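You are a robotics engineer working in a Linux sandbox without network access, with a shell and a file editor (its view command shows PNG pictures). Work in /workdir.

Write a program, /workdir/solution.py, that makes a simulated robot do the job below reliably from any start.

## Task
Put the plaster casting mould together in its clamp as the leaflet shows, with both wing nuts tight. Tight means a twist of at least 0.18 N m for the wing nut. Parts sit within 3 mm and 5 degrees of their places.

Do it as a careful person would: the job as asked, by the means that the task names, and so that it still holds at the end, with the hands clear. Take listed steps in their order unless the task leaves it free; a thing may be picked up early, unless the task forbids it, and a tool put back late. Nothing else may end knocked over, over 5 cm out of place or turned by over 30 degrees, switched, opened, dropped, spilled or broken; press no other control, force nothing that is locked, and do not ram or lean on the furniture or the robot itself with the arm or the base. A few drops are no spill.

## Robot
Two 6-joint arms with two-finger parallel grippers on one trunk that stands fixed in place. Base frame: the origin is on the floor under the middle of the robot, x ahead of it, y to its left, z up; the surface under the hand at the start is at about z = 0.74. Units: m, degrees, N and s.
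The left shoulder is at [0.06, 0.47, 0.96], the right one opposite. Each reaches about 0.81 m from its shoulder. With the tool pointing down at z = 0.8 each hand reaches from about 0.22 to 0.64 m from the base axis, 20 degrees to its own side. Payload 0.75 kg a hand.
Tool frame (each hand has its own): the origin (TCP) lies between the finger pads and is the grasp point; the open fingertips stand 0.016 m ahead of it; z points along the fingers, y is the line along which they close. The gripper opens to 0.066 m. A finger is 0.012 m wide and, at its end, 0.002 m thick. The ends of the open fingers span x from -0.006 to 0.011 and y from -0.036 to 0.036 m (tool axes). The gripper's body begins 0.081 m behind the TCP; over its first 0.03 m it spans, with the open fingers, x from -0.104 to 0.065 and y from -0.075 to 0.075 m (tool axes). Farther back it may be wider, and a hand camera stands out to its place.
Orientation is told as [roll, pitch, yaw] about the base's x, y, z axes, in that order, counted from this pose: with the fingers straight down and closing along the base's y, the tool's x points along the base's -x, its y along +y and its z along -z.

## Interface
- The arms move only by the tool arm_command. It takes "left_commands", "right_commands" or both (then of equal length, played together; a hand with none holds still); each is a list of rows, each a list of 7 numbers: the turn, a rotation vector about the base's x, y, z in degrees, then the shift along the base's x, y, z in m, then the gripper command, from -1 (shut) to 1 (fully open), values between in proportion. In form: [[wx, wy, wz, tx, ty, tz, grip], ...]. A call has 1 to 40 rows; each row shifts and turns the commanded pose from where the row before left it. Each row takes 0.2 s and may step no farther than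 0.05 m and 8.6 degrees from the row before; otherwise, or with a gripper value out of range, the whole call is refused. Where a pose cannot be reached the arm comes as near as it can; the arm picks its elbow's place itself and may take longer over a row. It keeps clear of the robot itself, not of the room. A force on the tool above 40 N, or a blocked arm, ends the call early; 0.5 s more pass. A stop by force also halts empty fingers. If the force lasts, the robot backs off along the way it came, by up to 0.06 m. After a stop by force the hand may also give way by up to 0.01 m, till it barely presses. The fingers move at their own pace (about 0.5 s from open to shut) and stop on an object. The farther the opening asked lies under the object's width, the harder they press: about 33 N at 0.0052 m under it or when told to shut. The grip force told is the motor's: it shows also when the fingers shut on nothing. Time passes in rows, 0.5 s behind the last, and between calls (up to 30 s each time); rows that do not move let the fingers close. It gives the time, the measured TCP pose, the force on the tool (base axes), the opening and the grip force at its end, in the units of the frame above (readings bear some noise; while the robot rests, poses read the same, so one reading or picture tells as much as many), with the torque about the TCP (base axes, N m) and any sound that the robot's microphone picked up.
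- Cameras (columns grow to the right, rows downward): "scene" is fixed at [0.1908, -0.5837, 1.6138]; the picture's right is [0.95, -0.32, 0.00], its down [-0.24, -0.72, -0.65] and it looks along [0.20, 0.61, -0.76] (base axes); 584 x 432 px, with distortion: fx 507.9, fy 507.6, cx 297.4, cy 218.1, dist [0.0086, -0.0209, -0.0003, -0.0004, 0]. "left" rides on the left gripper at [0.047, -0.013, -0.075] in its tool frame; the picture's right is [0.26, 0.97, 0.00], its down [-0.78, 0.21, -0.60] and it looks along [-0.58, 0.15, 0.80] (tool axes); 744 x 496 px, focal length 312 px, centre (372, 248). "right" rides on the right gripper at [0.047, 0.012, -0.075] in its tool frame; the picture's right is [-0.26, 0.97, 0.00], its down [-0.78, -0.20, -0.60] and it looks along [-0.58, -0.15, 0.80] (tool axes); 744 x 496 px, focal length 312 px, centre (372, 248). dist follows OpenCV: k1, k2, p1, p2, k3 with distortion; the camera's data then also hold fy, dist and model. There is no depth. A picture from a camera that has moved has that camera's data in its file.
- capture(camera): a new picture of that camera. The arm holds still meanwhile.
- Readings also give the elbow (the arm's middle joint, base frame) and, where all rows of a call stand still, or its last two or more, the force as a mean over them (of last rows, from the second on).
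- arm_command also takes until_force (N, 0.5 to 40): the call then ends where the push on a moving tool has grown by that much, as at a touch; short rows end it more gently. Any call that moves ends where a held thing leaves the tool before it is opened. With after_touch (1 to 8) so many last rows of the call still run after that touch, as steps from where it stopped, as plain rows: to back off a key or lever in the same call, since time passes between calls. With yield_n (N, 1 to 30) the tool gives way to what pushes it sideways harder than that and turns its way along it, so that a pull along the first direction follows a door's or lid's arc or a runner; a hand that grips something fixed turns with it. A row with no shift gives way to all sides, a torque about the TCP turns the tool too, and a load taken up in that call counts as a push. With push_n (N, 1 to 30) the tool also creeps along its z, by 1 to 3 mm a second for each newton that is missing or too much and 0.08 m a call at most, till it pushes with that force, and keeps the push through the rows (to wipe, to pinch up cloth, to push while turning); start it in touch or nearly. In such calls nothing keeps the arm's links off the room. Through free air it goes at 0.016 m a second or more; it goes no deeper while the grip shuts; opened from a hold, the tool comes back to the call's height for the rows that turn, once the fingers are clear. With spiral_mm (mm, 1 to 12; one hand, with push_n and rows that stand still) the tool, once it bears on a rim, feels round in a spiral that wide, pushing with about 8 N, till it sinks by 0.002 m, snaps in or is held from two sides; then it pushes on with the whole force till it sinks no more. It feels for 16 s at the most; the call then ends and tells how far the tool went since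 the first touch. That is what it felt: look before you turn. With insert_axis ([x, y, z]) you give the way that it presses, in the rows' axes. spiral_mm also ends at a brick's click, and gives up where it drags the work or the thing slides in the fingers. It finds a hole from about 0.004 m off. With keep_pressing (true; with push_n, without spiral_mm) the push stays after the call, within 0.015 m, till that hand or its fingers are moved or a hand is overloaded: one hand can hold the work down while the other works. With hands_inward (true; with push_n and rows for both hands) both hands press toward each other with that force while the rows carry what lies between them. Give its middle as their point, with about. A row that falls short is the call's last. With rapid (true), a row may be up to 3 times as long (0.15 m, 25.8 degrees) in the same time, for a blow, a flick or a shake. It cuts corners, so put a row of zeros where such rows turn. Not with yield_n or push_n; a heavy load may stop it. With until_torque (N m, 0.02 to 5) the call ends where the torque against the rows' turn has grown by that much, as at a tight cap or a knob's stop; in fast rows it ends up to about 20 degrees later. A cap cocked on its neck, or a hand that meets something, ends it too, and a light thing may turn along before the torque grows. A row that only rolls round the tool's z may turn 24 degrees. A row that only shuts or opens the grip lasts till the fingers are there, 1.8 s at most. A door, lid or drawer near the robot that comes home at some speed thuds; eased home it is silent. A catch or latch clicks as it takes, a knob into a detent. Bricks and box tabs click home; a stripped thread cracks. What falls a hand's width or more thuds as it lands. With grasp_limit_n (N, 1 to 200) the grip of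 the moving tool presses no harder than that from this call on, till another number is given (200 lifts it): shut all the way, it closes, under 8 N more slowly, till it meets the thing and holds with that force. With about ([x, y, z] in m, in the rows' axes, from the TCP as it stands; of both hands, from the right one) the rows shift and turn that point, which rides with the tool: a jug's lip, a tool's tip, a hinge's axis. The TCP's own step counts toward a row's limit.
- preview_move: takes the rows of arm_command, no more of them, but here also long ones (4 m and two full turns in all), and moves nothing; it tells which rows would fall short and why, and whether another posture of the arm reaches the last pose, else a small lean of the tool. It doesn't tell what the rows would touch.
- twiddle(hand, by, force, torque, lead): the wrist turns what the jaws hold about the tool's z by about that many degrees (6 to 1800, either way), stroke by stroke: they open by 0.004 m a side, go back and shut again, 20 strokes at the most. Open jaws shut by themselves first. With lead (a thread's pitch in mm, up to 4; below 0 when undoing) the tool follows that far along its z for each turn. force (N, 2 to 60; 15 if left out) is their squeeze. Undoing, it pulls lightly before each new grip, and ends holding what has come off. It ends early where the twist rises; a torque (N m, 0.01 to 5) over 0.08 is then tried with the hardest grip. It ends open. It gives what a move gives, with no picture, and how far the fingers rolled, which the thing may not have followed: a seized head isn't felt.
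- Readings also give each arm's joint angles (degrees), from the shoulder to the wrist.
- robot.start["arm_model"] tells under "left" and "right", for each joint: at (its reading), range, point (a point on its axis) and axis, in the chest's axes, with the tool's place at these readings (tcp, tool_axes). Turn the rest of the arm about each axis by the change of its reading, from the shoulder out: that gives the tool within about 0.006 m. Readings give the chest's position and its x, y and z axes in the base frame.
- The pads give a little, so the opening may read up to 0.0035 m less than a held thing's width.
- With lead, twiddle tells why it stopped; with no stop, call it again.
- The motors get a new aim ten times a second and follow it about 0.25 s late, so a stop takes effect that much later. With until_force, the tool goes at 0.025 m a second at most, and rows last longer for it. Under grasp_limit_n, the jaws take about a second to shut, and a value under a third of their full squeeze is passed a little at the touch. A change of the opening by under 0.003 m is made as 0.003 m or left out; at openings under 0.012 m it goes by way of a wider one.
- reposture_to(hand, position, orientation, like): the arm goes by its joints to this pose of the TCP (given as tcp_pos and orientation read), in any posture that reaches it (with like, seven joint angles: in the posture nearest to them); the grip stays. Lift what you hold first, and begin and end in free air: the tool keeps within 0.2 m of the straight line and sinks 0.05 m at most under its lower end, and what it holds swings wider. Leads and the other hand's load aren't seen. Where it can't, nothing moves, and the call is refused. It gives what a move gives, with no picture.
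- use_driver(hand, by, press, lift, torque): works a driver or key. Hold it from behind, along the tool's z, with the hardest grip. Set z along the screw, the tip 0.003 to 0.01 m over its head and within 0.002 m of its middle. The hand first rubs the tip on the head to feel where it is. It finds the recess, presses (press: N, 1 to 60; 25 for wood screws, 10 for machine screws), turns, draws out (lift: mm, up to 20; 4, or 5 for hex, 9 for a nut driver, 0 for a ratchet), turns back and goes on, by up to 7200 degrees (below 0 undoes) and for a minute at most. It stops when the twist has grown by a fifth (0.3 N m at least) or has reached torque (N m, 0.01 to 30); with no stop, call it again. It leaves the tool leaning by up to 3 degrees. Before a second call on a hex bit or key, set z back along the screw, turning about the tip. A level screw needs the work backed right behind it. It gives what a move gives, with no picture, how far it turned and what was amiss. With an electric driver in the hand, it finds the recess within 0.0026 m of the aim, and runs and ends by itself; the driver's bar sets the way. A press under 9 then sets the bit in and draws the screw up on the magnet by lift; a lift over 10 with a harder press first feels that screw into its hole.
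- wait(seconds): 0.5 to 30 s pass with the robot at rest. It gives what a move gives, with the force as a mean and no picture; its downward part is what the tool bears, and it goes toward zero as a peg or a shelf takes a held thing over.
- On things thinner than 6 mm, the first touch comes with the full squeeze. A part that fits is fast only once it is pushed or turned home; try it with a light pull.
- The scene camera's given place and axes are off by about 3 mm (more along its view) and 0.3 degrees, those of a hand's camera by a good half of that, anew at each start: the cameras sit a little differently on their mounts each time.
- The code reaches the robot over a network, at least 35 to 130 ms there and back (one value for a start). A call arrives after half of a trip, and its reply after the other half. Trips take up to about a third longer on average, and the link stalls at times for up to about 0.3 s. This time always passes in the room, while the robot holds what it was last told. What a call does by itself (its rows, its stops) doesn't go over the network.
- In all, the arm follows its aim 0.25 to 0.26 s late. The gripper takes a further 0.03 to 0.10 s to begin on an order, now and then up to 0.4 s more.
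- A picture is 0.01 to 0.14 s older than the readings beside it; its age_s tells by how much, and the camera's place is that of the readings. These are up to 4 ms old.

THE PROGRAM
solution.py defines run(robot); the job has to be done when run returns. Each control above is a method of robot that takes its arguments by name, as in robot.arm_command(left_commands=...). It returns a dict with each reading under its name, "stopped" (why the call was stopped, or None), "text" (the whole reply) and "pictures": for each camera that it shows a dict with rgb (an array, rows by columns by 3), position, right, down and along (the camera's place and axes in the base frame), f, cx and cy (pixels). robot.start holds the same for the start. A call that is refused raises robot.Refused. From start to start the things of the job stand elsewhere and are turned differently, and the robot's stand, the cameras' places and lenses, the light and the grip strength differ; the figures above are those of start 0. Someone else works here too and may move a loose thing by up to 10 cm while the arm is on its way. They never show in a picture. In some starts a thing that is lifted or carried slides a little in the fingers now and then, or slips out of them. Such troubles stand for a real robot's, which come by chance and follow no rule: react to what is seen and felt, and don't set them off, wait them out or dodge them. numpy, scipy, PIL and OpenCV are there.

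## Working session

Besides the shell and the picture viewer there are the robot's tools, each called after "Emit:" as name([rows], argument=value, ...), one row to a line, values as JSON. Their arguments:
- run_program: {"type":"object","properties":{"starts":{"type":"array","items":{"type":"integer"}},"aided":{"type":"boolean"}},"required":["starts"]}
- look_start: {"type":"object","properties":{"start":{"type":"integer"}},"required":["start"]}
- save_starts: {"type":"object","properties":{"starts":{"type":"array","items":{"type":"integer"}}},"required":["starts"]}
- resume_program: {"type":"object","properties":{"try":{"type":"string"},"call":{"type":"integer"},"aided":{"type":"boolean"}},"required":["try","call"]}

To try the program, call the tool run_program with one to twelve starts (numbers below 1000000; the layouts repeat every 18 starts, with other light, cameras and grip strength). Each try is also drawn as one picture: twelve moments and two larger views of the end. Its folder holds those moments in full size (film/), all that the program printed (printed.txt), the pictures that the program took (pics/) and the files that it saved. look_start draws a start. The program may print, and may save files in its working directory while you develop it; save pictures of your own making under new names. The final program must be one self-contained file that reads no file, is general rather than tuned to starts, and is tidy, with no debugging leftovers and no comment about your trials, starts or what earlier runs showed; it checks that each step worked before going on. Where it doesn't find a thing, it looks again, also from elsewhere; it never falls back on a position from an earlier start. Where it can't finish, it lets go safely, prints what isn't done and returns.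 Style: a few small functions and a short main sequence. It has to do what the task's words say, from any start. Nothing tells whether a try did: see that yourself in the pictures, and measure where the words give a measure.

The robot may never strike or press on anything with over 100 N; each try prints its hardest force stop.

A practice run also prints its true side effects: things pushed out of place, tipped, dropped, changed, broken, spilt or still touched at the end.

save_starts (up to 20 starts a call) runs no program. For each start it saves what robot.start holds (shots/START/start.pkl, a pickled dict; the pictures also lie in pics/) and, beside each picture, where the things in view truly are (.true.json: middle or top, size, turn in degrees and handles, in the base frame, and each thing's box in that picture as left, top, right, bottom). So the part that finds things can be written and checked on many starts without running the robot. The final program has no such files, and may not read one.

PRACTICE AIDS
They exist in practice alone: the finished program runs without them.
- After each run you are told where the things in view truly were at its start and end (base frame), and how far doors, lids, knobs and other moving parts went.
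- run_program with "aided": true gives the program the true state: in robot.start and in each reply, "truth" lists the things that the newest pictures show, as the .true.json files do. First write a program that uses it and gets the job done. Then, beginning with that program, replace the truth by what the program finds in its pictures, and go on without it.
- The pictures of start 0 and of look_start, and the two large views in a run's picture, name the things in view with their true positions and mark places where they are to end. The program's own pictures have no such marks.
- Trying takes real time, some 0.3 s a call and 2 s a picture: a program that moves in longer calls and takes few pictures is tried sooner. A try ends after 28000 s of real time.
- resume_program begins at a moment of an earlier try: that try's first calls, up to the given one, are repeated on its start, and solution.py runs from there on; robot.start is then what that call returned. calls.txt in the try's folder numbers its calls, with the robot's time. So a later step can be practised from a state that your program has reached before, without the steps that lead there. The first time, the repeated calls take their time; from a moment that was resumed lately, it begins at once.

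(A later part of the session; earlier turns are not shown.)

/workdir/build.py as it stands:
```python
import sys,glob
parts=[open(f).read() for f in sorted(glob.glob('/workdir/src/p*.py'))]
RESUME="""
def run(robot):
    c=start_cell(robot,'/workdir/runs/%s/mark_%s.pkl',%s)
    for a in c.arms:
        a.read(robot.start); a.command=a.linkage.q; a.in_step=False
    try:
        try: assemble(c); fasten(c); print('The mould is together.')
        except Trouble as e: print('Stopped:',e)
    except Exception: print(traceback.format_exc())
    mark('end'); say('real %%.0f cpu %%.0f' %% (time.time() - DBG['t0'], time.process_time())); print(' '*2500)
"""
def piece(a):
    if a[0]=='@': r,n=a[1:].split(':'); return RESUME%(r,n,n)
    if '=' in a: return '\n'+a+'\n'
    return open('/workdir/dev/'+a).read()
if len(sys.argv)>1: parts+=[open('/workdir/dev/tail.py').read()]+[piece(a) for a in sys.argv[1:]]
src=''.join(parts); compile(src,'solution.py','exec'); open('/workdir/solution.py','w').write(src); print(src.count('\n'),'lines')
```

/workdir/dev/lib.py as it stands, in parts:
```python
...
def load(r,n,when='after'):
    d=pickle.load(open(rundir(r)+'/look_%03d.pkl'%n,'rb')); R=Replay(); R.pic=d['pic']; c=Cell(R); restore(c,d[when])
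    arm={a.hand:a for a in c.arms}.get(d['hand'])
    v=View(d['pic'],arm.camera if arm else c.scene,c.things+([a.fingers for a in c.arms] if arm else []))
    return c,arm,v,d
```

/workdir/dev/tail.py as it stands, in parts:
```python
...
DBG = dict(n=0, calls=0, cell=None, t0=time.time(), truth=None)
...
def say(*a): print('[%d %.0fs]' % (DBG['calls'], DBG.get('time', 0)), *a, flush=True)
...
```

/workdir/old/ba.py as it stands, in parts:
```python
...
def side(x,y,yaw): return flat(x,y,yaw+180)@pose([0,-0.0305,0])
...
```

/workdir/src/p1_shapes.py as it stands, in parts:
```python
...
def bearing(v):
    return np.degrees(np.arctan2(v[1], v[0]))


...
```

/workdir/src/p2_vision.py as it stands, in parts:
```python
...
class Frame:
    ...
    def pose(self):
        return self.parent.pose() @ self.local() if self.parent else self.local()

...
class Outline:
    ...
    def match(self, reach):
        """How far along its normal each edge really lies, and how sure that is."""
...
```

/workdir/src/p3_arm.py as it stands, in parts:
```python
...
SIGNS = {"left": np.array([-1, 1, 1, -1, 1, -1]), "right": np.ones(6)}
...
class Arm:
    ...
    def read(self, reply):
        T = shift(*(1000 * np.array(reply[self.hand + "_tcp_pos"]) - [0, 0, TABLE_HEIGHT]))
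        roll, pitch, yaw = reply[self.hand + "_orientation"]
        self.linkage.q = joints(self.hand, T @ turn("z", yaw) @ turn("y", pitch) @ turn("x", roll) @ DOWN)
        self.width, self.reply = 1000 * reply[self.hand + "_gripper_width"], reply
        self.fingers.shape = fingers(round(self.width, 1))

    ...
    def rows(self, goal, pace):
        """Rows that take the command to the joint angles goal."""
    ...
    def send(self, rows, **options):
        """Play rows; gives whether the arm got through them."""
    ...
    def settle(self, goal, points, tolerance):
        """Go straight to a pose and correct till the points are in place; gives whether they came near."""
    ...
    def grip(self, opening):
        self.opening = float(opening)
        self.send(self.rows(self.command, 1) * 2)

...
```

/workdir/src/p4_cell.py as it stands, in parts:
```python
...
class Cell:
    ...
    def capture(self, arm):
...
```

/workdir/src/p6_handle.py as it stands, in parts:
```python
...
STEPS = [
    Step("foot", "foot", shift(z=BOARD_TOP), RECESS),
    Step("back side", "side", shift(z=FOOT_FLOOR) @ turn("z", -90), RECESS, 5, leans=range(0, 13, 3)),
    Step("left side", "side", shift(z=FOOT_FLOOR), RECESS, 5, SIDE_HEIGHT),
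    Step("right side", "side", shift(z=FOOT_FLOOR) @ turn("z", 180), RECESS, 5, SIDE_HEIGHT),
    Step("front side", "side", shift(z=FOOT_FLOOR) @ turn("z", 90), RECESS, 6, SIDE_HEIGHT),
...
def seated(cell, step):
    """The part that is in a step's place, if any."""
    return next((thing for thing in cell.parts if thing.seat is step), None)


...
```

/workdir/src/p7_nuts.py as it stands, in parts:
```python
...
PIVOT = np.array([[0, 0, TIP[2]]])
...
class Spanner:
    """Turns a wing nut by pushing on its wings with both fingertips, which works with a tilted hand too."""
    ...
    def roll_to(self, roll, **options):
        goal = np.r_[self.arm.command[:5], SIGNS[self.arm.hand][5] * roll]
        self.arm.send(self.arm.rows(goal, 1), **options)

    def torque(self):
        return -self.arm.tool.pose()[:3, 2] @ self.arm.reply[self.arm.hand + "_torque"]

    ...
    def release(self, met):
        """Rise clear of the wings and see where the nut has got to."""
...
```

```bash
cd /workdir/dev; python ev.py 62
```

```text
== 062_start100 survey 36 | 48#13 side l t-45/w16 * () 
  !! Trying again, since the fingers did not get a good hold of the nut.
  | 79#22 nut l t-35/w18 * () | 98#28 foot l t0/w42 (4,-0) | 130#41 side l t-15/w16 
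  !! Trying again, since the side has slipped out of the hand.
  | 149#46 side l t5/l-5/w16 (0) | 180#57 side r t5/w16 * () | 209#63 side l t5/w16 (15,6,0) | 244#78 side r t0/w16 * () | 271#84 side l t-30/w16 (13,6,1) 
     299#96 RESCUE side at [457. 365. 15.] back r 410 dir 352 
     313#98 ROLL left cost 0.2 opening 58 tool z [-30. 13. -95.] 
     316#99 RESCUED True side at [497. 352. 35.] up r 453 dir 174 | 327#102 side l t5/w16 [354 confirm side 4 calls -> left side] (16,1) | 365#116 collar l t5/w24 (9,0) | 401#129 bar l t-10/w50 (24,14,0) | 440#144 nut r t5/w38 * () | 462#150 nut l t5/w38 (6,-0) | 493#163 nut r t-25/w38 (7,0) | 519 l-nut l t4 g7.70: 7.1 6.7 6.0 5.5 5.0 4.6 4.1 3.6 3.2 2.5 2.0 1.3 | 610 r-nut l t13 g8.08: 7.3 6.4 5.8 5.2 4.6 4.0 3.5 3.3 2.9 2.3 1.7 1.2 | 695 r-nut l t13 g1.46: 0.8 -0.5 | 743 l-nut l t4 g0.92: 0.5 -0.8 -0.5 [817 STOP : force on tool passed its limit at 40 N ] -0.4 -0.2 | 835 r-nut l t13 g0.06: 0.0 0.0 0.1 0.3 | 890 l-nut l t4 g-0.20: -0.1 -0.1 -0.0 0.0 0.0 
  !! The mould is together and both wing nuts are tight.
  real 2652 cpu 449
== 062_start101 survey 25 | 37#10 side l t55/s20/l-10/w16 * () | 58#16 foot l t-20/w42 (7,0) | 100#29 side r t30/l5/w16 (1) | 130#40 side r t5/w16 * () | 153#46 side l t-15/w16 (16,4,1) | 191#61 side r t-15/w16 * () | 217#67 side r t-15/w16 (13,3,0) | 254#82 side l t10/w16 (11,4,1) | 293#97 collar l t-15/w24 (4,0) | 329#110 bar l t-30/w50 (28,15,1) | 364#125 nut r t5/w38 * () | 386#131 nut l t-10/w38 (6,-0) | 419#144 nut r t-10/w38 (8,-0) | 446 l-nut l t4 g8.02: 7.3 6.7 6.2 5.6 4.9 4.4 4.0 3.6 2.9 2.0 1.3 | 537 r-nut r t4 g7.71: 7.2 6.7 6.0 5.4 4.7 4.1 3.5 3.0 2.4 1.5 | 605 r-nut r t4 g1.51: 0.3 -0.2 -0.0 | 684 l-nut l t4 g1.26: 0.5 | 710 r-nut r t4 g-0.18: 0.1 | 727 l-nut l t4 g0.44: 0.1 
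  !! The mould is together and both wing nuts are tight.
  real 2253 cpu 379
== 062_start102 survey 39 | 51#14 foot r t-35/w42 (0) | 79#25 side r t30/l5/w16 (0) | 110#36 side r t35/w16 (16,7,2) | 151#51 side r t15/w16 (16,0) | 189#64 side r t-20/l-15/w16 * () | 212#70 side r t-15/w16 (16,0) | 245#83 collar l t35/w24 (4,1) | 279#96 bar l t-10/w50 * () | 302#102 bar r t-30/w50 (27,13,2) | 336#117 nut r t5/w38 * () | 358#123 nut l t-25/w38 (7,0) | 393#136 nut r t-15/w18 (7,-0) | 421 l-nut l t19 g7.89: 7.4 6.8 6.1 5.3 4.8 4.3 3.8 3.3 2.7 1.9 1.3 | 506 r-nut r t4 g7.41: 7.3 6.6 6.0 5.3 4.7 4.1 3.6 3.2 2.6 1.9 1.0 | 583 r-nut r t4 g1.28: 1.1 0.0 -0.6 -0.5 -0.3 | 688 l-nut l t16 g1.31: 0.9 0.7 0.4 0.3 | 766 r-nut r t4 g-0.33: [776 STOP : torque grew by amount asked] -0.3 | 784 l-nut l t16 g0.27: 0.3 [811 STOP : torque grew by amount asked] 0.3 
  !! The mould is together and both wing nuts are tight.
  real 2291 cpu 357
== 062_start103 survey 25 | 36#10 foot l t0/w42 (3,-0) | 67#23 side l t-15/w16 (1) | 96#34 side r t5/w16 * () | 119#40 side l t5/w16 (12,2,0) | 154#55 side r t0/w16 * () | 180#61 side l t-15/w16 (14,6,0) | 218#76 side r t-35/w16 * () | 242#82 side l t5/w16 (14,4,0) | 279#97 collar l t5/w24 (5,0) | 313#110 bar l t-25/w50 (28,19,0) | 353#125 nut r t-15/w38 * () | 377#131 nut l t5/w38 (7,-0) | 412#144 nut r t-25/w38 (7,0) | 438 l-nut l t4 g7.99: 7.3 6.7 6.0 5.3 4.5 4.0 3.5 3.0 2.5 1.8 0.9 | 517 r-nut l t13 g7.61: 7.2 6.5 5.9 5.3 4.6 3.8 3.3 2.8 2.2 1.7 1.5 | 600 r-nut l t13 g1.60: 0.8 0.8 | 632 l-nut l t4 g1.42: 1.0 1.0 0.2 0.1 -0.6 -0.5 | 749 r-nut l t13 g0.97: 0.9 0.8 0.4 0.5 [836 STOP : force on tool passed its limit at 51 N ] 0.1 | 841 l-nut l t4 g-0.28: -0.0 
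  !! The mould is together and both wing nuts are tight.
  real 2268 cpu 340
== 062_start104 survey 25 | 39#10 foot l t5/w42 (4,-0) | 73#23 side r t5/w16 * () | 94#29 side l t-5/w16 (6,0) | 126#42 side r t5/w16 * () | 153#48 side l t5/w16 (15,5,3,2) | 196#65 side r t-15/w16 * () | 219#71 side l t-5/w16 (14,1) 
  !! Trying again, since the fingers did not get a good hold of the side.
  | 266#88 side l t-50/w16 * () | 291#94 side l t-5/w16 (15,0) | 325#107 collar l t5/w24 (7,0) | 362#120 bar l t-10/w50 
  !! Trying again, since the bar has slipped out of the hand.
  [397 confirm bar 20 calls -> lost] | 417#135 bar l t5/w50 (25,17,0) | 449#150 nut l t5/w38 (1) | 476#161 nut l t-15/w38 (7,0) | 503 l-nut l t4 g7.93: 7.2 6.7 6.1 5.5 4.9 4.5 4.0 3.5 2.8 2.1 1.4 | 582 r-nut l t4 g7.56: 7.0 6.4 5.7 5.1 4.6 4.3 3.9 3.4 2.7 1.8 1.3 | 660 r-nut l t4 g1.47: -0.1 -0.7 | 723 l-nut l t4 g0.95: 0.1 | 754 r-nut l t4 g-0.42: -0.0 | 769 l-nut l t4 g0.13: 0.1 
  !! The mould is together and both wing nuts are tight.
  real 2170 cpu 375
== 062_start105 survey 34 | 48#13 side l t-50/s10/w16 * () | 69#19 foot l t-20/w42 (5,0) | 102#32 side l t30/l-5/w16 (0) | 132#43 side r t5/w16 * () | 153#49 side l t-15/w16 (13,1) | 188#62 side r t35/l-5/w16 
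  !! Trying again, since the side has turned too far in the hand.
  * () | 208#68 side l t-35/l-5/w16 (16,6,1) | 244#83 side r t5/w16 * () | 267#89 side l t-15/w16 (15,2,-0) | 305#104 collar l t-15/w24 (5,1) | 338#117 bar l t-30/w50 
  !! Trying again, since the bar has slipped out of the hand.
  | 352#121 bar l t30/w50 (26,12,3) | 391#136 nut r t5/w38 * () | 411#142 nut l t-10/w38 (5,-0) | 442#155 nut r t-25/w38 (6,-0) | 467 l-nut l t4 g8.00: 7.4 6.8 6.3 5.7 5.2 4.7 4.2 3.8 3.2 2.0 1.0 | 554 r-nut r t19 g8.13: 7.5 6.9 6.2 5.4 4.7 4.1 3.5 2.5 1.9 1.6 | 628 r-nut r t19 g1.74: 1.3 1.2 0.7 0.4 0.0 -0.0 -0.4 | 760 l-nut l t4 g1.09: [786 STOP : torque grew by amount asked] 0.1 | 794 r-nut r t19 g-0.05: -0.3 -0.2 | 833 l-nut l t4 g0.03: [843 STOP : torque grew by amount asked] 0.0 
  !! The mould is together and both wing nuts are tight.
  real 2381 cpu 394
== 062_start106 survey 25 | 36#10 foot l t5/w42 (3,0) | 68#23 side l t-5/w16 (6,1) | 105#36 side r t5/w16 * () | 130#42 side l t5/w16 (13,7,0) | 167#57 side r t5/w16 * () | 189#63 side l t0/w16 (18,6,0) | 227#78 side r t-55/w16 * () | 251#84 side l t5/w16 [278 confirm side 4 calls -> left side] (15,0) | 288#98 collar l t5/w24 (2,0) | 321#111 bar l t5/w50 (25,13,0) | 357#126 nut r t-20/w38 * () | 379#132 nut l t5/w38 (4,-1) | 410#145 nut r t-35/w18 [436 confirm nut 4 calls -> right wing nut] (5,-1) | 440 l-nut l t4 g7.78: 7.1 6.8 6.1 5.5 5.0 4.5 4.0 3.5 2.9 2.0 0.9 | 520 r-nut l t4 g7.71: 7.4 6.8 6.3 5.6 5.2 4.8 4.3 3.8 3.2 2.5 1.3 | 600 r-nut l t4 g0.99: -0.0 -0.7 | 659 l-nut l t4 g0.88: 0.0 | 691 r-nut l t4 g-0.61: -0.6 -0.5 -0.5 | 737 l-nut l t4 g0.12: 0.1 0.2 
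  !! The mould is together and both wing nuts are tight.
  real 2187 cpu 344
== 062_start107 survey 25 | 37#10 foot l t-20/w42 (5,0) | 72#23 side l t-35/l5/w16 (4,2) | 109#36 side r t0/w16 * () | 131#42 side l t-15/w16 (15,3,1) | 167#57 side r t35/l-5/w16 
  !! Trying again, since the side has turned too far in the hand.
  * () | 190#63 side l t-35/w16 (11,6,0) | 228#78 side r t20/w16 * () | 252#84 side l t-15/w16 (14,4,0) | 288#99 collar l t15/w24 
  !! Trying again, since the collar has slipped out of the hand.
  | 303#103 collar l t-15/w24 (4,0) | 341#116 bar l t-30/w50 (25,12,-0) | 379#131 nut l t-25/w38 (4,1) | 411#144 nut r t-25/w38 (7,1) | 437 l-nut l t4 g8.06: 7.4 6.8 6.1 5.5 4.8 4.3 3.8 3.3 2.7 2.1 1.6 | 517 r-nut r t19 g7.87: 7.3 6.7 6.2 5.6 4.8 4.7 4.3 3.8 3.4 2.9 2.2 1.7 0.7 | 612 r-nut r t16 g0.63: 0.2 -0.0 | 656 l-nut l t4 g1.26: 0.9 0.1 | 698 r-nut r t16 g-0.01: -0.0 -0.4 -0.5 -0.6 | 763 l-nut l t4 g0.61: 0.5 
  !! The mould is together and both wing nuts are tight.
  real 2245 cpu 372
== 062_start108 survey 25 | 39#10 foot l t25/w42 (0) | 71#21 side r t30/l5/w16 (0) | 107#34 side r t5/w16 * () | 128#40 side l t-15/w16 (18,1) | 162#53 side r t25/l5/w16 * () | 183#59 side r t-15/w16 
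  !! Trying again, since the side has slipped out of the hand.
  | 204#64 side l t15/l20/w16 * () | 231#70 side r t-15/w16 (15,2,0) 
     258#82 RESCUE side at [560. -468. 15.] back r 500 dir 122 
     270#84 ROLL right cost 0.3 opening 58 tool z [17. -27. -95.] 
     273#85 RESCUED True side at [539. -429. 35.] up r 481 dir 295 | 285#88 side r t15/w16 (13,4,0) | 322#103 collar l t-15/w24 (4,-0) | 360#116 bar l t-30/w50 (25,14,0) | 398#131 nut r t-5/w38 * () | 422#137 nut l t-10/w38 (4,0) | 456#151 nut r t-10/w38 (6,0) | 483 l-nut l t4 g7.86: 7.4 6.9 6.4 5.8 5.3 4.8 4.5 4.0 3.4 2.1 1.3 | 568 r-nut r t4 g7.95: 7.3 6.6 6.0 5.4 4.7 4.1 3.6 3.1 2.4 1.1 | 641 r-nut r t4 g1.24: 0.4 -0.3 -0.2 | 726 l-nut l t4 g1.06: 0.9 | 742 r-nut r t4 g-0.28: -0.9 -0.6 | 773 l-nut l t4 g0.32: 0.5 
  !! The mould is together and both wing nuts are tight.
  real 2384 cpu 452
== 062_start109 survey 25 | 37#10 foot l t35/w42 (1) | 72#21 side l t30/l-5/w16 
  !! Trying again, since the side has turned too far in the hand.
  * () | 101#29 side l t30/l-5/w16 (0) | 134#40 side r t5/w16 * () | 156#46 side l t-30/w16 (15,1) | 189#59 side r t0/w16 * () | 213#65 side l t45/l5/w16 (14,6,1) | 255#80 side r t-20/w16 * () | 277#86 side l t-20/l5/w16 (14,4,-0) | 315#101 collar l t30/w24 (7,-0) | 350#114 bar l t40/w50 (27,13,3) | 386#129 nut l t-20/w38 (6,0) | 421#142 nut r t-35/w38 (6,0) | 446 l-nut l t13 g8.04: 7.2 6.5 5.9 5.2 4.5 3.8 3.3 2.8 2.2 1.5 | 522 r-nut r t31 g7.72: 6.9 6.2 5.6 5.4 4.7 4.1 3.7 3.4 2.6 2.0 2.1 1.7 1.3 | 631 r-nut r t28 g1.46: 0.8 0.7 | 689 l-nut l t13 g1.61: 1.0 -0.1 -0.2 | 768 r-nut r t28 g0.35: 0.0 -0.0 | 844 l-nut l t13 g-0.38: -0.3 
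  !! The mould is together and both wing nuts are tight.
  real 2344 cpu 353
```

```bash
cd /workdir/dev; cat t24.py; for a in "62.108 640 790" "62.101 680 750" "62.103 740 860" "62.109 760 860" "62.100 740 960"; do echo "== $a"; python t24.py $a | cut -c1-260; done
```

```text
from lib import *
import re
r,a,b=sys.argv[1],int(sys.argv[2]),int(sys.argv[3]); hand=None
for l in open(rundir(r)+'/printed.txt'):
    m=re.match(r'\[(\d+) \d+s\] +(.*)',l)
    if not m or int(m[1])>b: continue
    t=m[2]; vec=lambda s:np.array(s.split('[')[-1].split(']')[0].split(),float)
    if t.startswith('SPANNER'): hand=t.split()[4]
    if t.startswith('settle'): q=vec(t); base=None; ms=t[:45]
    if int(m[1])<a: continue
    if t.startswith('roll'):
        lag=vec(t)
        if base is None: base=lag; print('\n',m[1],ms,end=': ')
        d=carry(links(hand,q+base-lag)[-1],np.array([0,0,16.]))-carry(links(hand,q)[-1],np.array([0,0,16.]))
        print('%s/%s(%.0f,%.0f,%.0f)'%(t.split()[1],t.split()[3][1:],*d),end=' ')
    if t.startswith('REL'): print('\n     ',t,end='')
== 62.108 640 790

 646 settle 1 calls miss [-0.3 -0.1 -3.5] max 1.3 : -32/.09(0,0,0) -22/.09(-0,0,0) -12/.12(-0,-0,-0) -2/.13(-2,0,-0) 8/.05(-1,2,-0) 18/.07(-2,2,-0) 28/.08(-2,3,-0) 38/.11(-2,2,0) 47/.16(-1,1,1) 57/.13(-1,2,0) 68/.11(-1,2,0) 78/.16(-2,3,-0) 88/.12(-1,3,0) 98/.1
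      REL met -27 gap 0.45 yaw 21 [(124, 90.0, 0), (141, 111.0, 0), (141, 26.0, 0)]
 676 settle 5 calls miss [-0.6 -0.7 -2.2] max 1.2 : -40/.12(0,0,0) -29/.14(-1,-1,-0) -20/.16(-1,-0,0) -9/.07(-2,1,-0) 0/.09(-2,1,0) 11/.05(-2,3,-0) 21/.12(-1,2,-0) 31/.06(-1,3,0) 40/.12(-1,2,0) 50/.13(-1,2,0) 60/.14(-1,2,0) 70/.11(-1,3,1) 80/.12(-1,3,0) 90/.09
      REL met -34 gap -0.33 yaw 18 [(124, 89.0, 0), (140, -72.0, 0), (141, 26.0, 0)]
 705 settle 3 calls miss [ 0.8 -0.5  1.5] max 1.1 : -36/.15(0,0,0) -26/.20(-0,-2,0) -16/.17(-3,-1,0) -6/.16(-1,2,0) 4/.09(-1,4,0) 14/.13(0,4,0) 24/.19(0,5,1) 34/.20(1,4,0) 44/.23(0,4,0) 54/.19(-1,5,-0) 63/.23(-1,4,0) 73/.21(-1,4,1) 84/.24(-1,5,1) 94/.14(-1,5,1
      REL met -31 gap -0.29 yaw 79 [(124, 90.0, 0), (140, 169.0, 0), (141, 39.0, 0)]
 731 settle 1 calls miss [-0.2  0.1 -2.4] max 0.9 : -52/.16(0,0,0) -42/.15(-1,1,-1) -32/.07(2,1,-0) -22/.11(2,0,-0) -13/.66(3,-0,1) 
      REL met -46 gap 0.99 yaw 107 [(124, 89.0, 0), (140, 170.0, 0), (141, 17.0, 0)]
 748 settle 2 calls miss [0.9 0.2 2.9] max 1.4 q [: -98/.15(0,0,0) -88/.16(-0,2,0) -78/.17(-1,3,0) -69/0.02(-1,1,4) 
      REL met -92 gap -0.96 yaw 64 [(124, 90.0, 0), (140, 154.0, 0), (141, 18.0, 0)]
 760 settle 2 calls miss [-0.3  0.6  2.8] max 1.2 : -82/.11(0,0,0) -72/.16(-0,2,1) -62/.20(-0,4,1) -53/.30(-0,4,1) -43/.27(-0,5,1) -33/.34(0,5,1) -24/.97(0,5,1) 
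      REL met -77 gap -0.69 yaw 31 [(124, 90.0, 0), (140, 122.0, 0), (141, 25.0, 0)]
 778 settle 1 calls miss [-0.1  0.3  0.1] max 0.3 : -38/.12(0,0,0) -28/.13(0,0,-1) -18/.03(3,1,0) -9/.33(3,-0,0) 0/.08(3,-0,-0) 
      REL met -32 gap 0.57 yaw 94 [(124, 90.0, 0), (140, 122.0, 0), (141, 4.0, 0)]
== 62.101 680 750

 689 settle 1 calls miss [-0.3  0.1 -1.9] max 0.7 : -46/.12(0,0,0) -36/.06(-1,0,0) -26/.11(1,-0,0) -16/.26(1,-1,1) -6/.27(1,-1,1) 4/.30(0,-1,1) 13/.30(0,-1,0) 23/.32(0,-1,1) 34/.32(0,-1,1) 44/.36(-0,-0,1) 54/.39(-0,-0,1) 63/.38(-1,-0,0) 73/.45(-1,0,1) 83/.49(-
      REL met -41 gap 0.56 yaw 4 [(124, -91.0, 0), (140, 94.0, 0), (140, 0.0, 0)]
 717 settle 3 calls miss [0.6 0.4 0.7] max 0.7 q [: -108/.16(0,0,0) -98/.15(-2,3,1) -88/.31(-3,4,1) -79/.61(-3,4,1) 
      REL met -102 gap 0.14 yaw 77 [(124, -91.0, 0), (140, 94.0, 0), (140, -13.0, 0)]
 733 settle 2 calls miss [-0.1  0.2  0.9] max 0.4 : -106/.13(0,0,0) -96/.15(1,0,1) -86/.15(2,2,-0) -76/.16(3,3,1) -66/.12(3,2,1) -56/.26(3,2,1) -47/.69(4,3,1) 
      REL met -100 gap 0.18 yaw 145 [(124, -91.0, 0), (140, 55.0, 0), (140, -10.0, 0)]
== 62.103 740 860

 740 settle 3 calls miss [ 0.4 -0.2  0.9] max 0.6 : -18/.31(0,0,0) -8/.39(-2,1,-1) 2/.34(-3,2,-1) 12/.38(-3,4,-0) 22/.13(-2,5,-1) 32/.32(-0,6,-0) 
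      REL met -32 gap -0.56 yaw 99 [(124, -90.0, 1), (141, 30.0, 0), (140, 11.0, 0)]
 759 settle 6 calls miss [-0.6 -1.2  0.8] max 1.4 : -49/.21(0,0,0) -39/.18(-2,1,-1) -29/.30(-4,1,-2) -19/.27(-3,3,-2) -9/.14(0,3,-1) 2/0.01(4,-3,10) 
      REL met -43 gap 0.91 yaw 86 [(124, -90.0, 1), (141, -5.0, 0), (140, 11.0, 0)]
 772 settle 1 calls miss [0.7 0.2 0.5] max 0.7 q [: -14/.10(0,0,0) -4/.08(-0,0,-1) 6/.13(0,-1,0) 16/.16(1,-2,0) 25/.17(1,-1,1) 36/.02(3,-1,7) 
      REL met -9 gap 0.82 yaw 57 [(124, -90.0, 1), (141, -33.0, 0), (140, 11.0, 0)]
 787 settle 3 calls miss [ 0.8 -0.5  1.3] max 1.1 : 14/.13(0,0,0) 24/.18(1,-1,1) 34/.16(0,-1,0) 44/.15(-0,-0,1) 54/.19(-0,0,2) 64/.17(-0,1,0) 74/.17(0,2,0) 84/.17(1,2,0) 94/.19(1,2,1) 104/.18(2,4,0) 106/.11(-0,-2,9) 
      REL met 20 gap 0.40 yaw 165 [(124, -90.0, 0), (141, -105.0, 0), (140, 14.0, 0)]
 807 settle 3 calls miss [0.4 0.2 0.6] max 0.5 q [: -93/.10(0,0,0) -83/.18(0,-1,-0) -73/.29(-1,-1,0) -63/.27(-2,-2,-0) -53/.37(-4,-2,-0) -43/.26(-7,-2,0) -33/.01(2,-1,8) 
      REL met -87 gap 0.52 yaw 149 [(124, -90.0, 0), (141, -121.0, 0), (140, 13.0, 0)]
 821 settle 1 calls miss [0.7 0.5 2.1] max 1.2 q [: -77/.14(0,0,0) -67/.26(-2,-2,-0) -57/.24(-4,-3,0) -46/.14(-7,-4,1) -36/.11(-9,-6,1) -27/.29(-11,-7,-0) -17/.38(-13,-6,-0) -7/.40(-14,-6,-0) 3/.12(-14,-7,-1) 13/.39(-15,-6,-1) 23/.45(-15,-3,-2) 33/.49(-16,-1,-
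      REL met -71 gap 0.14 yaw 176 [(124, -90.0, 0), (141, -94.0, 0), (139, 11.0, 0)]
 847 settle 2 calls miss [ 0.6 -0.7  0.7] max 1.0 : -16/.19(0,0,0) -6/.18(0,1,-0) 5/.14(0,0,-0) 14/.25(0,1,-0) 24/.26(1,1,0) 34/.58(1,1,-0) 
      REL met -10 gap -0.07 yaw 81 [(124, -90.0, 0), (141, -95.0, 0), (140, -9.0, 0)]
== 62.109 760 860

 760 settle 1 calls miss [ 0.7 -0.4  1.2] max 0.9 : 75/.49(0,0,0) 85/.65(0,0,-0) 
      REL met -29 gap -0.28 yaw 27 [(124, -90.0, 0), (141, 122.0, 0), (140, -64.0, 0)]
 778 settle 6 calls miss [-1.6 -0.2 -4.3] max 2.2 : -54/.38(0,0,0) -44/.36(0,-3,-0) -34/.41(0,-4,-1) -24/.36(-0,-6,-2) -14/.29(-1,-8,-2) -4/.20(8,-12,-3) 6/.07(11,-12,-3) 16/.19(11,-12,-4) 26/.20(12,-14,-5) 36/.18(11,-15,-7) 46/.19(10,-15,-8) 57/.09(12,-14,-9)
      REL met -48 gap 0.09 yaw 91 [(124, -90.0, 0), (141, -178.0, 0), (140, -64.0, 0)]
 808 settle 3 calls miss [-1.3  0.6 -1.3] max 1.5 : -109/.13(0,0,0) -99/.13(2,-0,1) -89/.13(1,-1,-0) -79/.28(2,-2,1) -70/.34(3,-4,1) -60/.35(4,-6,2) -49/.33(4,-8,1) -39/.10(10,-13,-1) -29/.14(12,-14,-0) -19/.18(13,-15,-0) -9/.16(14,-15,-0) 1/.07(14,-16,-1) 11/
      REL met -103 gap -0.02 yaw 93 [(124, -90.0, 0), (141, -177.0, 0), (140, -65.0, 0)]
 849 settle 1 calls miss [-0.1  0.9  0.4] max 0.9 : -117/.06(0,0,0) -107/.06(1,3,1) -96/.01(2,6,1) -88/.49(3,7,1) -77/.44(3,7,2) -68/.72(4,7,2) 
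      REL met -111 gap -0.37 yaw 176 [(124, -89.0, 0), (141, -177.0, 0), (140, -94.0, 0)]
== 62.100 740 960

      REL met -34 gap -0.57 yaw 144 [(124, 90.0, 0), (140, -105.0, 0), (140, -126.0, 0)]
 749 settle 2 calls miss [-0.2  0.9 -1.3] max 1.0 : -78/.13(0,0,0) -68/.20(-2,-1,-0) -59/.20(-3,-2,-0) -49/.20(-5,-2,-1) -39/.29(-8,-2,-1) -29/.33(-9,-1,-1) -22/0.02(6,3,2) 
      REL met -73 gap 0.54 yaw 164 [(124, 90.0, 0), (140, -107.0, 0), (140, -126.0, 0)]
 765 settle 3 calls miss [ 0.6 -0.8  1. ] max 1.1 : -78/.08(0,0,0) -68/.17(-1,-0,-1) -58/.26(-2,-0,-0) -48/.27(-4,-0,-0) -38/.27(-5,0,-1) -28/.32(-6,1,-0) -19/.36(-7,3,-0) -8/.33(-8,5,-1) 1/.39(-8,6,-1) 12/.26(-5,7,-1) 22/.29(-5,8,-1) 32/.30(-4,10,-1) 42/.22(-
      REL met -72 gap -0.84 yaw 9 [(124, 90.0, 0), (140, 100.0, 0), (140, -126.0, 0)]
 796 settle 2 calls miss [-0.5  0.7 -1.3] max 1.0 : -104/.12(0,0,0) -93/.25(-0,-1,0) -84/.26(-1,-3,1) -74/.35(-2,-5,1) -64/.24(-5,-7,-0) -53/.01(2,6,-2) 
      REL met -98 gap -0.55 yaw 8 [(124, 90.0, 0), (140, 98.0, 0), (140, -125.0, 0)]
 809 settle 1 calls miss [ 0.4  0.7 -2.4] max 1.2 : -102/.13(0,0,0) -92/.19(1,-1,1) -81/.17(-2,-4,0) -72/.23(-2,-5,1) -62/.23(-4,-7,1) -52/.28(-6,-6,1) -42/.20(-9,-6,2) -32/.31(-10,-6,1) -30/0.03(3,5,-1) 
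      REL met -96 gap -0.47 yaw 3 [(124, 90.0, 0), (140, 92.0, 0), (140, -125.0, 0)]
 827 settle 3 calls miss [ 0.8 -0.7  2.7] max 1.4 : -97/.11(0,0,0) -87/.25(-0,-1,-0) -77/.32(1,-0,-0) -68/.83(1,0,-0) 
      REL met -91 gap -0.24 yaw 172 [(124, 90.0, 0), (140, 82.0, 0), (140, -125.0, 0)]
 841 settle 2 calls miss [-0.2  0.4  0.5] max 0.5 : -72/.17(0,0,0) -62/.30(-2,-2,1) -52/.30(-4,-2,1) -42/.20(-7,-2,-0) -31/.03(4,2,-2) 
      REL met -66 gap 0.05 yaw 144 [(124, 90.0, 0), (140, 83.0, 0), (140, -126.0, 0)]
 855 settle 3 calls miss [0.1 0.6 1. ] max 0.7 q [: -71/.17(0,0,0) -61/.29(-2,-1,1) -51/.32(-3,-1,1) -41/.35(-6,-1,-0) -31/.28(-8,-0,-0) -21/0.02(7,1,15) 
      REL met -65 gap 0.05 yaw 141 [(124, 90.0, 0), (140, 84.0, 0), (140, -129.0, 0)]
 870 settle 3 calls miss [1.1 0.8 1.5] max 1.5 q [: -68/.21(0,0,0) -58/.30(-3,-1,-1) -48/.37(-4,-1,-1) -38/.16(-7,-1,-1) -28/0.02(6,5,2) 
      REL met -62 gap 0.17 yaw 140 [(124, 90.0, 0), (140, 85.0, 0), (140, -129.0, 0)]
 883 settle 2 calls miss [0.2 0.5 1.7] max 0.8 q [: -67/.10(0,0,0) -58/.22(1,-1,1) -48/.39(4,-1,2) -39/.84(2,-3,3) 
      REL met -62 gap 0.39 yaw 138 [(124, 90.0, 0), (140, 86.0, 0), (140, -131.0, 0)]
 897 settle 3 calls miss [ 1.2 -0.1  2.5] max 1.5 : -90/.12(0,0,0) -80/.18(-1,-1,0) -73/.02(4,6,1) 
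      REL met -85 gap -0.14 yaw 172 [(124, 90.0, 0), (140, 83.0, 0), (140, -131.0, 0)]
 907 settle 1 calls miss [ 1.2 -0.1  0.1] max 1.2 : -87/.10(0,0,0) -77/.20(-0,-2,1) -66/.28(-1,-3,1) -57/.36(-3,-4,0) -46/.23(-6,-4,1) -36/0.00(4,6,-1) 
      REL met -81 gap -0.19 yaw 172 [(124, 90.0, 0), (140, 82.0, 0), (140, -131.0, 0)]
 921 settle 2 calls miss [-0.1  0.1  0.2] max 0.1 : -86/.19(0,0,0) -76/.29(-0,-1,-0) -66/.34(-1,-3,0) -57/.32(-3,-4,-0) -47/.26(-6,-4,-0) -37/.01(4,6,-3) 
      REL met -81 gap -0.04 yaw 172 [(124, 90.0, 0), (140, 83.0, 0), (140, -130.0, 0)]
 934 settle 1 calls miss [ 0.4 -0.3 -0.8] max 0.6 : -86/.12(0,0,0) -77/.24(0,-1,0) -66/.35(-1,-3,-0) -57/.31(-3,-4,0) -46/.25(-6,-4,-0) -36/.03(4,6,-3) 
      REL met -81 gap 0.06 yaw 172 [(124, 90.0, 0), (140, 82.0, 0), (140, -130.0, 0)]
 948 settle 2 calls miss [1.1 0.4 0.4] max 1.1 q [: -87/.13(0,0,0) -76/.28(-0,-1,0) -67/.61(-2,-2,-0) 
      REL met -81 gap 0.02 yaw 173 [(124, 90.0, 0), (140, 83.0, 0), (140, -129.0, 0)]
```

```bash
cd /workdir/dev; cat > t25.py <<'E'
# total true rotation of both nuts, stroke by stroke in the tightening
import sys,glob,pickle,re,numpy as np
for d in sorted(sum((glob.glob('/workdir/runs/%03d_start%s'%(int(a.split('.')[0]),(a.split('.')+['*'])[1])) for a in sys.argv[1:]),[])):
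    L=open(d+'/printed.txt').read().split('\n'); tot={}; last={}; out=[]; on=False; Ts=[]; n=None; k=0
    for l in L:
        m=re.match(r'\[(\d+) \d+s\] +(.*)',l)
        if not m: continue
        t=m[2]
        if t.startswith('look'): n=int(t.split()[1])
        if t.startswith('SPANNER'):
            on=True; k+=1; side=t.split()[1][0]
            if k>2: out.append('| '+side.upper())
        if t.startswith('roll'): Ts.append((float(t.split()[3]),float(t.split()[5])))
        if on and t.startswith(('SPANNER','REL')):
            tr=[x for x in pickle.load(open(d+'/look_%03d.pkl'%n,'rb'))['truth'] or []]; bar=[x for x in tr if 'bar' in x['name']]
            for x in tr:
                if 'nut' in x['name'] and bar:
                    s='l' if x['centre'][1]>bar[0]['centre'][1] else 'r'
                    if s in last: dd=(last[s]-x['yaw']+40)%360-40; tot[s]=tot.get(s,0)+dd
                    last[s]=x['yaw']
            if t.startswith('REL'):
                if k>2 and Ts: out.append('%d+%d=%d(%.2f%s)'%(tot.get('l',0),tot.get('r',0),tot.get('l',0)+tot.get('r',0),max(x[0] for x in Ts),'P' if Ts[-1][1]>26 else ''))
            Ts=[]
    if on: print(d[-12:],' '.join(out),'\n')
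E
python t25.py 62; python - <<'E'
import pickle
d=pickle.load(open('/workdir/runs/062_start108/look_200.pkl','rb')); print([x for x in d['truth'] if 'nut' in x['name']])
E
```

```text
062_start100 | R 2145+2092=4237(0.17) 2145+2241=4386(0.35) | L 2147+2241=4388(0.33) 2300+2241=4541(0.39) 2302+2240=4542(0.35) 2308+2240=4548(0.31) 2318+2240=4558(0.83) | R 2317+2241=4558(0.30) 2316+2244=4560(0.35) 2315+2244=4559(0.37) 2314+2246=4560(0.84P) | L 2317+2246=4563(0.18) 2318+2246=4564(0.36) 2317+2245=4562(0.34) 2318+2245=4563(0.35) 2317+2244=4561(0.61) 

062_start101 | R 2006+2007=4013(0.17) 2006+2179=4185(0.23) 2006+2282=4288(0.55) | L 2126+2280=4406(0.54) | R 2126+2293=4419(0.61) | L 2165+2290=4455(0.69) 

062_start102 | R 1943+1926=3869(0.12) 1943+2077=4020(0.20) 1943+2268=4211(0.20) 1942+2315=4257(0.25) 1943+2328=4271(0.42) | L 1996+2328=4324(0.50) 2085+2326=4411(0.42) 2160+2325=4485(0.28) 2160+2323=4483(0.50P) | R 2160+2325=4485(0.24) | L 2160+2323=4483(0.45) 2160+2320=4480(0.64P) 

062_start103 | R 1923+1922=3845(0.18) 1923+1922=3845(0.31) | L 1976+1922=3898(0.37) 2039+1922=3961(0.28) 2179+1922=4101(0.41) 2237+1922=4159(0.35) 2367+1919=4286(0.32) 2389+1919=4308(0.39P) | R 2389+1954=4343(0.30) 2389+1982=4371(0.17) 2386+2054=4440(0.19) 2387+2070=4457(0.37) 2389+2043=4432(0.50) | L 2409+2044=4453(0.58) 

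062_start104 | R 2016+2159=4175(0.14) 2016+2268=4284(0.31) | L 2188+2267=4455(1.00) | R 2188+2267=4455(0.94P) | L 2188+2267=4455(0.55) 

062_start105 | R 1987+1839=3826(0.18) 1987+1874=3861(0.13) 1987+2018=4005(0.19) 1987+2051=4038(0.21) 1987+2190=4177(0.21) 1987+2231=4218(0.14) 1988+2261=4249(0.34) | L 2160+2256=4416(0.67) | R 2160+2340=4500(0.45) 2157+2335=4492(0.45P) | L 2160+2335=4495(0.34) 

062_start106 | R 1986+2165=4151(0.17) 1983+2336=4319(0.60) | L 2160+2334=4494(0.52P) | R 2160+2336=4496(0.43) 2159+2364=4523(0.48) 2159+2364=4523(1.21) | L 2160+2364=4524(0.36) 2160+2363=4523(0.83) 

062_start107 | R 2014+2194=4208(0.18) 2014+2250=4264(0.38) | L 2064+2249=4313(0.15) 2163+2248=4411(0.52) | R 2162+2271=4433(0.30) 2161+2323=4484(0.49) 2162+2324=4486(0.25) 2161+2324=4485(0.80) | L 2186+2323=4509(0.41P) 

062_start108 | R 1984+2019=4003(0.16) 1984+2202=4186(0.16) 1971+2321=4292(0.33) | L 1993+2320=4313(0.66) | R 1992+2336=4328(0.17) 1985+2368=4353(0.97) | L 2006+2368=4374(1.08) 

062_start109 | R 1827+1830=3657(0.23) 1827+1993=3820(0.25P) | L 2008+1993=4001(0.14) 2188+1993=4181(0.16) 2283+1993=4276(0.65) | R 2283+2293=4576(0.47) 2284+2292=4576(0.52) | L 2313+2292=4605(0.72) 
Traceback (most recent call last):
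  File "<stdin>", line 2, in <module>
FileNotFoundError: [Errno 2] No such file or directory: '/workdir/runs/062_start108/look_200.pkl'
```

```bash
cd /workdir/dev; cat > /tmp/q.py <<'E'
import sys,glob,pickle,re,numpy as np
for s in sys.argv[1:]:
    d=glob.glob('/workdir/runs/*_start'+s)[-1]; seq={'l':[],'r':[]}
    for f in sorted(glob.glob(d+'/look_*.pkl')):
        tr=pickle.load(open(f,'rb'))['truth'] or []; bar=[x for x in tr if 'bar' in x['name']]
        for x in tr:
            if 'nut' in x['name'] and bar and x['centre'][2]>0.87 and abs(x['centre'][0]-bar[0]['centre'][0])<0.01 and bar[0]['centre'][2]>0.85:
                k='l' if x['centre'][1]>bar[0]['centre'][1] else 'r'; v='%d@%d'%(x['yaw'],round(x['centre'][2]*1000-800))
                if not seq[k] or seq[k][-1]!=v: seq[k].append(v); X=x
    print(s,'L',*seq['l']); print(s,'R',*seq['r'])
print(X)
E
python /tmp/q.py 100 101 102 105 106 107 108 109
```

```text
100 L -120@114 -120@105 -120@93 -120@92 -120@88 19@87 -152@86 29@86 -150@85 28@84 -151@84 29@83 -150@83 27@82 -152@81 30@81 -105@80 -107@80 100@80 98@80 92@80 82@80 83@80 84@80 85@80 86@80 83@80 82@80 83@80 82@80 83@80
100 R -45@111 -46@102 -46@101 -45@95 -45@88 -167@87 21@87 -159@86 2@85 -159@85 18@84 -163@84 20@83 -162@82 20@82 -161@81 138@81 23@81 -126@80 -125@80 -126@80 -129@80 -131@80 -130@80 -129@80
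101 L 60@107 60@108 60@102 60@94 60@88 -161@87 15@86 -165@86 14@85 -166@84 11@84 -170@83 13@82 -161@82 21@81 -146@81 94@80 55@80
101 R 120@111 120@102 120@97 120@96 120@88 -81@87 98@86 -82@86 98@85 -85@84 100@84 -87@83 97@83 -88@82 98@81 -87@81 101@80 -2@80 0@80 -13@80 -10@80
102 L 60@112 60@107 60@95 60@88 -167@87 19@86 -170@86 22@85 -174@84 19@84 -159@83 16@82 -162@82 19@81 -83@81 -82@81 -83@81 -136@81 135@80 60@80
102 R 30@111 31@104 30@95 31@88 -79@87 100@87 -78@86 99@85 -78@85 100@84 -79@84 101@83 -79@82 98@82 -28@81 -95@81 114@80 -77@80 -124@80 -137@80 -135@80 -134@80 -132@80 -134@80 -132@80 -129@80
105 L 60@112 60@107 60@93 60@88 -154@87 31@86 -151@86 20@85 -150@84 28@84 -152@83 25@83 -155@82 24@81 -127@81 -128@81 60@80 63@80 60@80
105 R 134@108 135@103 135@94 135@88 -81@87 100@86 -83@86 96@85 -75@84 104@84 -10@83 132@83 -4@82 -131@82 96@81 61@81 -83@81 -116@81 105@80 64@80 34@80 39@80 -45@80 -40@80
106 L 60@112 60@106 60@105 60@92 60@91 60@88 -151@87 28@86 -148@86 32@85 -151@84 31@84 -150@83 32@83 -151@82 32@81 -126@81 -123@81 60@80 61@80 60@80
106 R -150@112 -150@104 -151@93 -150@88 2@87 -157@86 16@86 -159@85 13@84 -166@84 12@83 -162@83 14@82 -168@81 12@81 -155@80 34@80 36@80 34@80 6@80 7@80
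107 L 76@113 76@104 76@90 76@89 74@88 -155@87 22@86 -153@86 28@85 -153@84 26@84 -154@83 25@82 -147@82 26@81 -140@81 170@80 71@80 72@80 73@80 72@80 73@80 48@80
107 R 135@112 135@106 134@95 134@94 134@89 134@88 -72@87 106@86 -75@86 107@85 59@85 -76@84 103@84 -76@83 106@83 -64@82 105@81 -79@81 -146@80 100@80 44@80 45@80 46@80 23@80 -29@80 -30@80 -29@80
108 L -150@114 -150@103 -150@92 -150@91 -150@88 12@87 -164@86 17@86 -164@85 17@84 -161@84 18@83 -173@83 18@82 -161@81 26@81 39@81 17@81 18@81 25@81 4@81
108 R -30@113 -30@103 -30@94 -30@88 108@87 -74@86 112@86 -69@85 113@84 -72@84 108@83 -72@83 107@82 -76@81 111@81 -72@80 169@80 170@80 154@80 122@80
109 L 60@108 60@104 60@102 60@94 59@88 -146@87 28@86 -146@86 31@85 -151@84 30@84 -158@83 29@83 -148@82 32@81 -149@81 31@80 -64@80 -65@80 -94@80
109 R -46@113 -46@105 -46@104 -46@93 -45@88 -173@87 104@87 -47@86 164@86 -4@85 -145@85 92@84 13@84 167@83 14@83 -35@83 150@82 67@82 -75@81 122@81 -178@81 -177@81
{'name': 'wing nut', 'centre': [0.585, 0.135, 0.88], 'size': [0.04, 0.019, 0.021], 'yaw': -94.0, 'tilt': 0, 'foot_top_z': [0.869, 0.89]}
```

```bash
cd /workdir/dev; ls -t | head -70 | tr '\n' ' '; grep -l twiddle *.py ../old/*.py ../old/*/*.py; grep -l -i "twiddle" ../runs/*/calls.txt | head -20
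```

```text
t25.py tail.py e28.py drop.py t24.py t23.py e27.py t22.py ev.py t21.py t7.py e26.py sim4.py sim2.py sim3.py e25.py e24.py e23.py e22.py e21.py lg.sh full.py e20.py e19.py e18.py e17.py t20.py e16.py e15.py replay.py t19.py feat3.py feat2.py feat.py rp.sh t18.py t17.py e14.py t16.py e13.py e12.py e11.py t15.py t14.py t13.py t12.py lib.py t11.py show.py log.py e10.py relook.py t10.py e9.py ed.py bundle.py tr.py e8.py cmp.py e7.py t8.py t9.py e6.py t6.py t5.py e5.py e4.py t4.py e3.py e2.py 
```

```bash
cd /workdir/dev; grep MARK ../runs/062_start108/printed.txt | tail -4; cat > e29.py <<'E'

def nut_truth(c, arm):
    c.robot.capture(camera=arm.hand)
    return [(x['name'][:3], round(x['centre'][1]*1000), round(x['centre'][2]*1000-740), x['yaw'], x['tilt']) for x in DBG['truth'] if 'nut' in x['name'] or 'bar' in x['name']]
def grasp_tips(c, nut):
    s = Spanner(c, nut); a = s.arm
    wings = bearing(inv(s.pose())[:3, :3] @ nut.pose()[:3, 1]) - 90
    first = (wings + 160) % 180 - 160
    a.opening = 58; s.roll_to(first); a.settle(s.pose(first), PIVOT, 1.0)
    return s, a, first
def curve(c, nut, limit):
    for stroke_ in range(4):
        s, a, first = grasp_tips(c, nut); a.grip(0); say('GRIP w %.1f T %.2f' % (a.width, s.torque()), nut_truth(c, a)); done = False; r0 = s.roll()
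        for roll in np.arange(first + 8, min(165, first + 200), 8):
            a.send(a.rows(np.r_[a.command[:5], SIGNS[a.hand][5] * roll], 1))
            say('CURVE cmd %.0f roll %.1f T %.3f w %.1f F %s' % (roll, s.roll(), s.torque(), a.width, a.reply[a.hand + '_contact_force']), nut_truth(c, a))
            if s.torque() > limit or a.width < 30: done = s.torque() > limit; break
        a.send(a.rows(np.r_[a.command[:5], a.linkage.q[5]], 1)); a.grip(58); s.release(r0)
        if done: return
def twid(c, nut, torque):
    s, a, first = grasp_tips(c, nut); say('BEFORE', nut_truth(c, a))
    r = c.robot.twiddle(hand=a.hand, by=120, force=30, torque=torque, lead=1.25); a.read(r); a.command = a.linkage.q; a.in_step = False
    say('TWIDDLE', torque, r['text'][:400].replace('\n', ' / '), nut_truth(c, a)); a.grip(58); s.release(s.roll())
def fasten(c):
    left, right = (seated(c, step) for step in STEPS[-2:])
    curve(c, left, 0.4); curve(c, right, 0.4); curve(c, left, 0.7); curve(c, right, 0.7)
    twid(c, left, 0.2); twid(c, right, 0.2)
    return True
E
cd ..; python build.py e29.py @062_start108:636
```

```text
[479 1015s] MARK placed
[563 1152s] MARK down
[638 1269s] MARK down
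[785 1444s] MARK end
2011 lines
```

```bash
cd /workdir; python build.py e29.py @062_start108:638
```

```text
2011 lines
```

Emit:
resume_program(try="062_start108", call=638, aided=true)

```text
start 108: the program ran to its end; ended at 1670 s after 408 calls; force stops 1, the hardest at 40 N; side effects: none; picture: runs/063_start108/film.png
truly, at the start (base frame, m): mould foot middle [0.335, 0.266, 0.754], turned 130.0 degrees; mould side middle [0.44, -0.287, 0.775], turned 176.0 degrees; mould side middle [0.316, -0.048, 0.775], turned -31.0 degrees; mould side middle [0.613, 0.074, 0.775], turned 25.0 degrees; mould side middle [0.619, -0.157, 0.775], turned -78.0 degrees; pouring collar middle [0.369, 0.451, 0.751], turned 80.0 degrees; clamp bar middle [0.518, 0.3, 0.746], turned 78.0 degrees; wing nut middle [0.555, -0.334, 0.75], turned -33.0 degrees; wing nut middle [0.357, -0.148, 0.75], turned 101.0 degrees
truly, at the end (base frame, m): mould foot middle [0.485, 0.0, 0.772], turned 0.0 degrees; mould side middle [0.485, 0.031, 0.807], turned -180.0 degrees; mould side middle [0.486, -0.03, 0.807], turned 1.0 degrees; mould side middle [0.455, 0.001, 0.807], turned -90.0 degrees; pouring collar middle [0.485, 0.0, 0.847], turned -90.0 degrees; clamp bar middle [0.484, -0.001, 0.864], turned 90.0 degrees; wing nut middle [0.485, -0.085, 0.881], turned 70.0 degrees; wing nut middle [0.485, 0.085, 0.88], turned 65.0 degrees; leaflet middle [0.806, -0.007, 0.873], turned -97.0 degrees
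```

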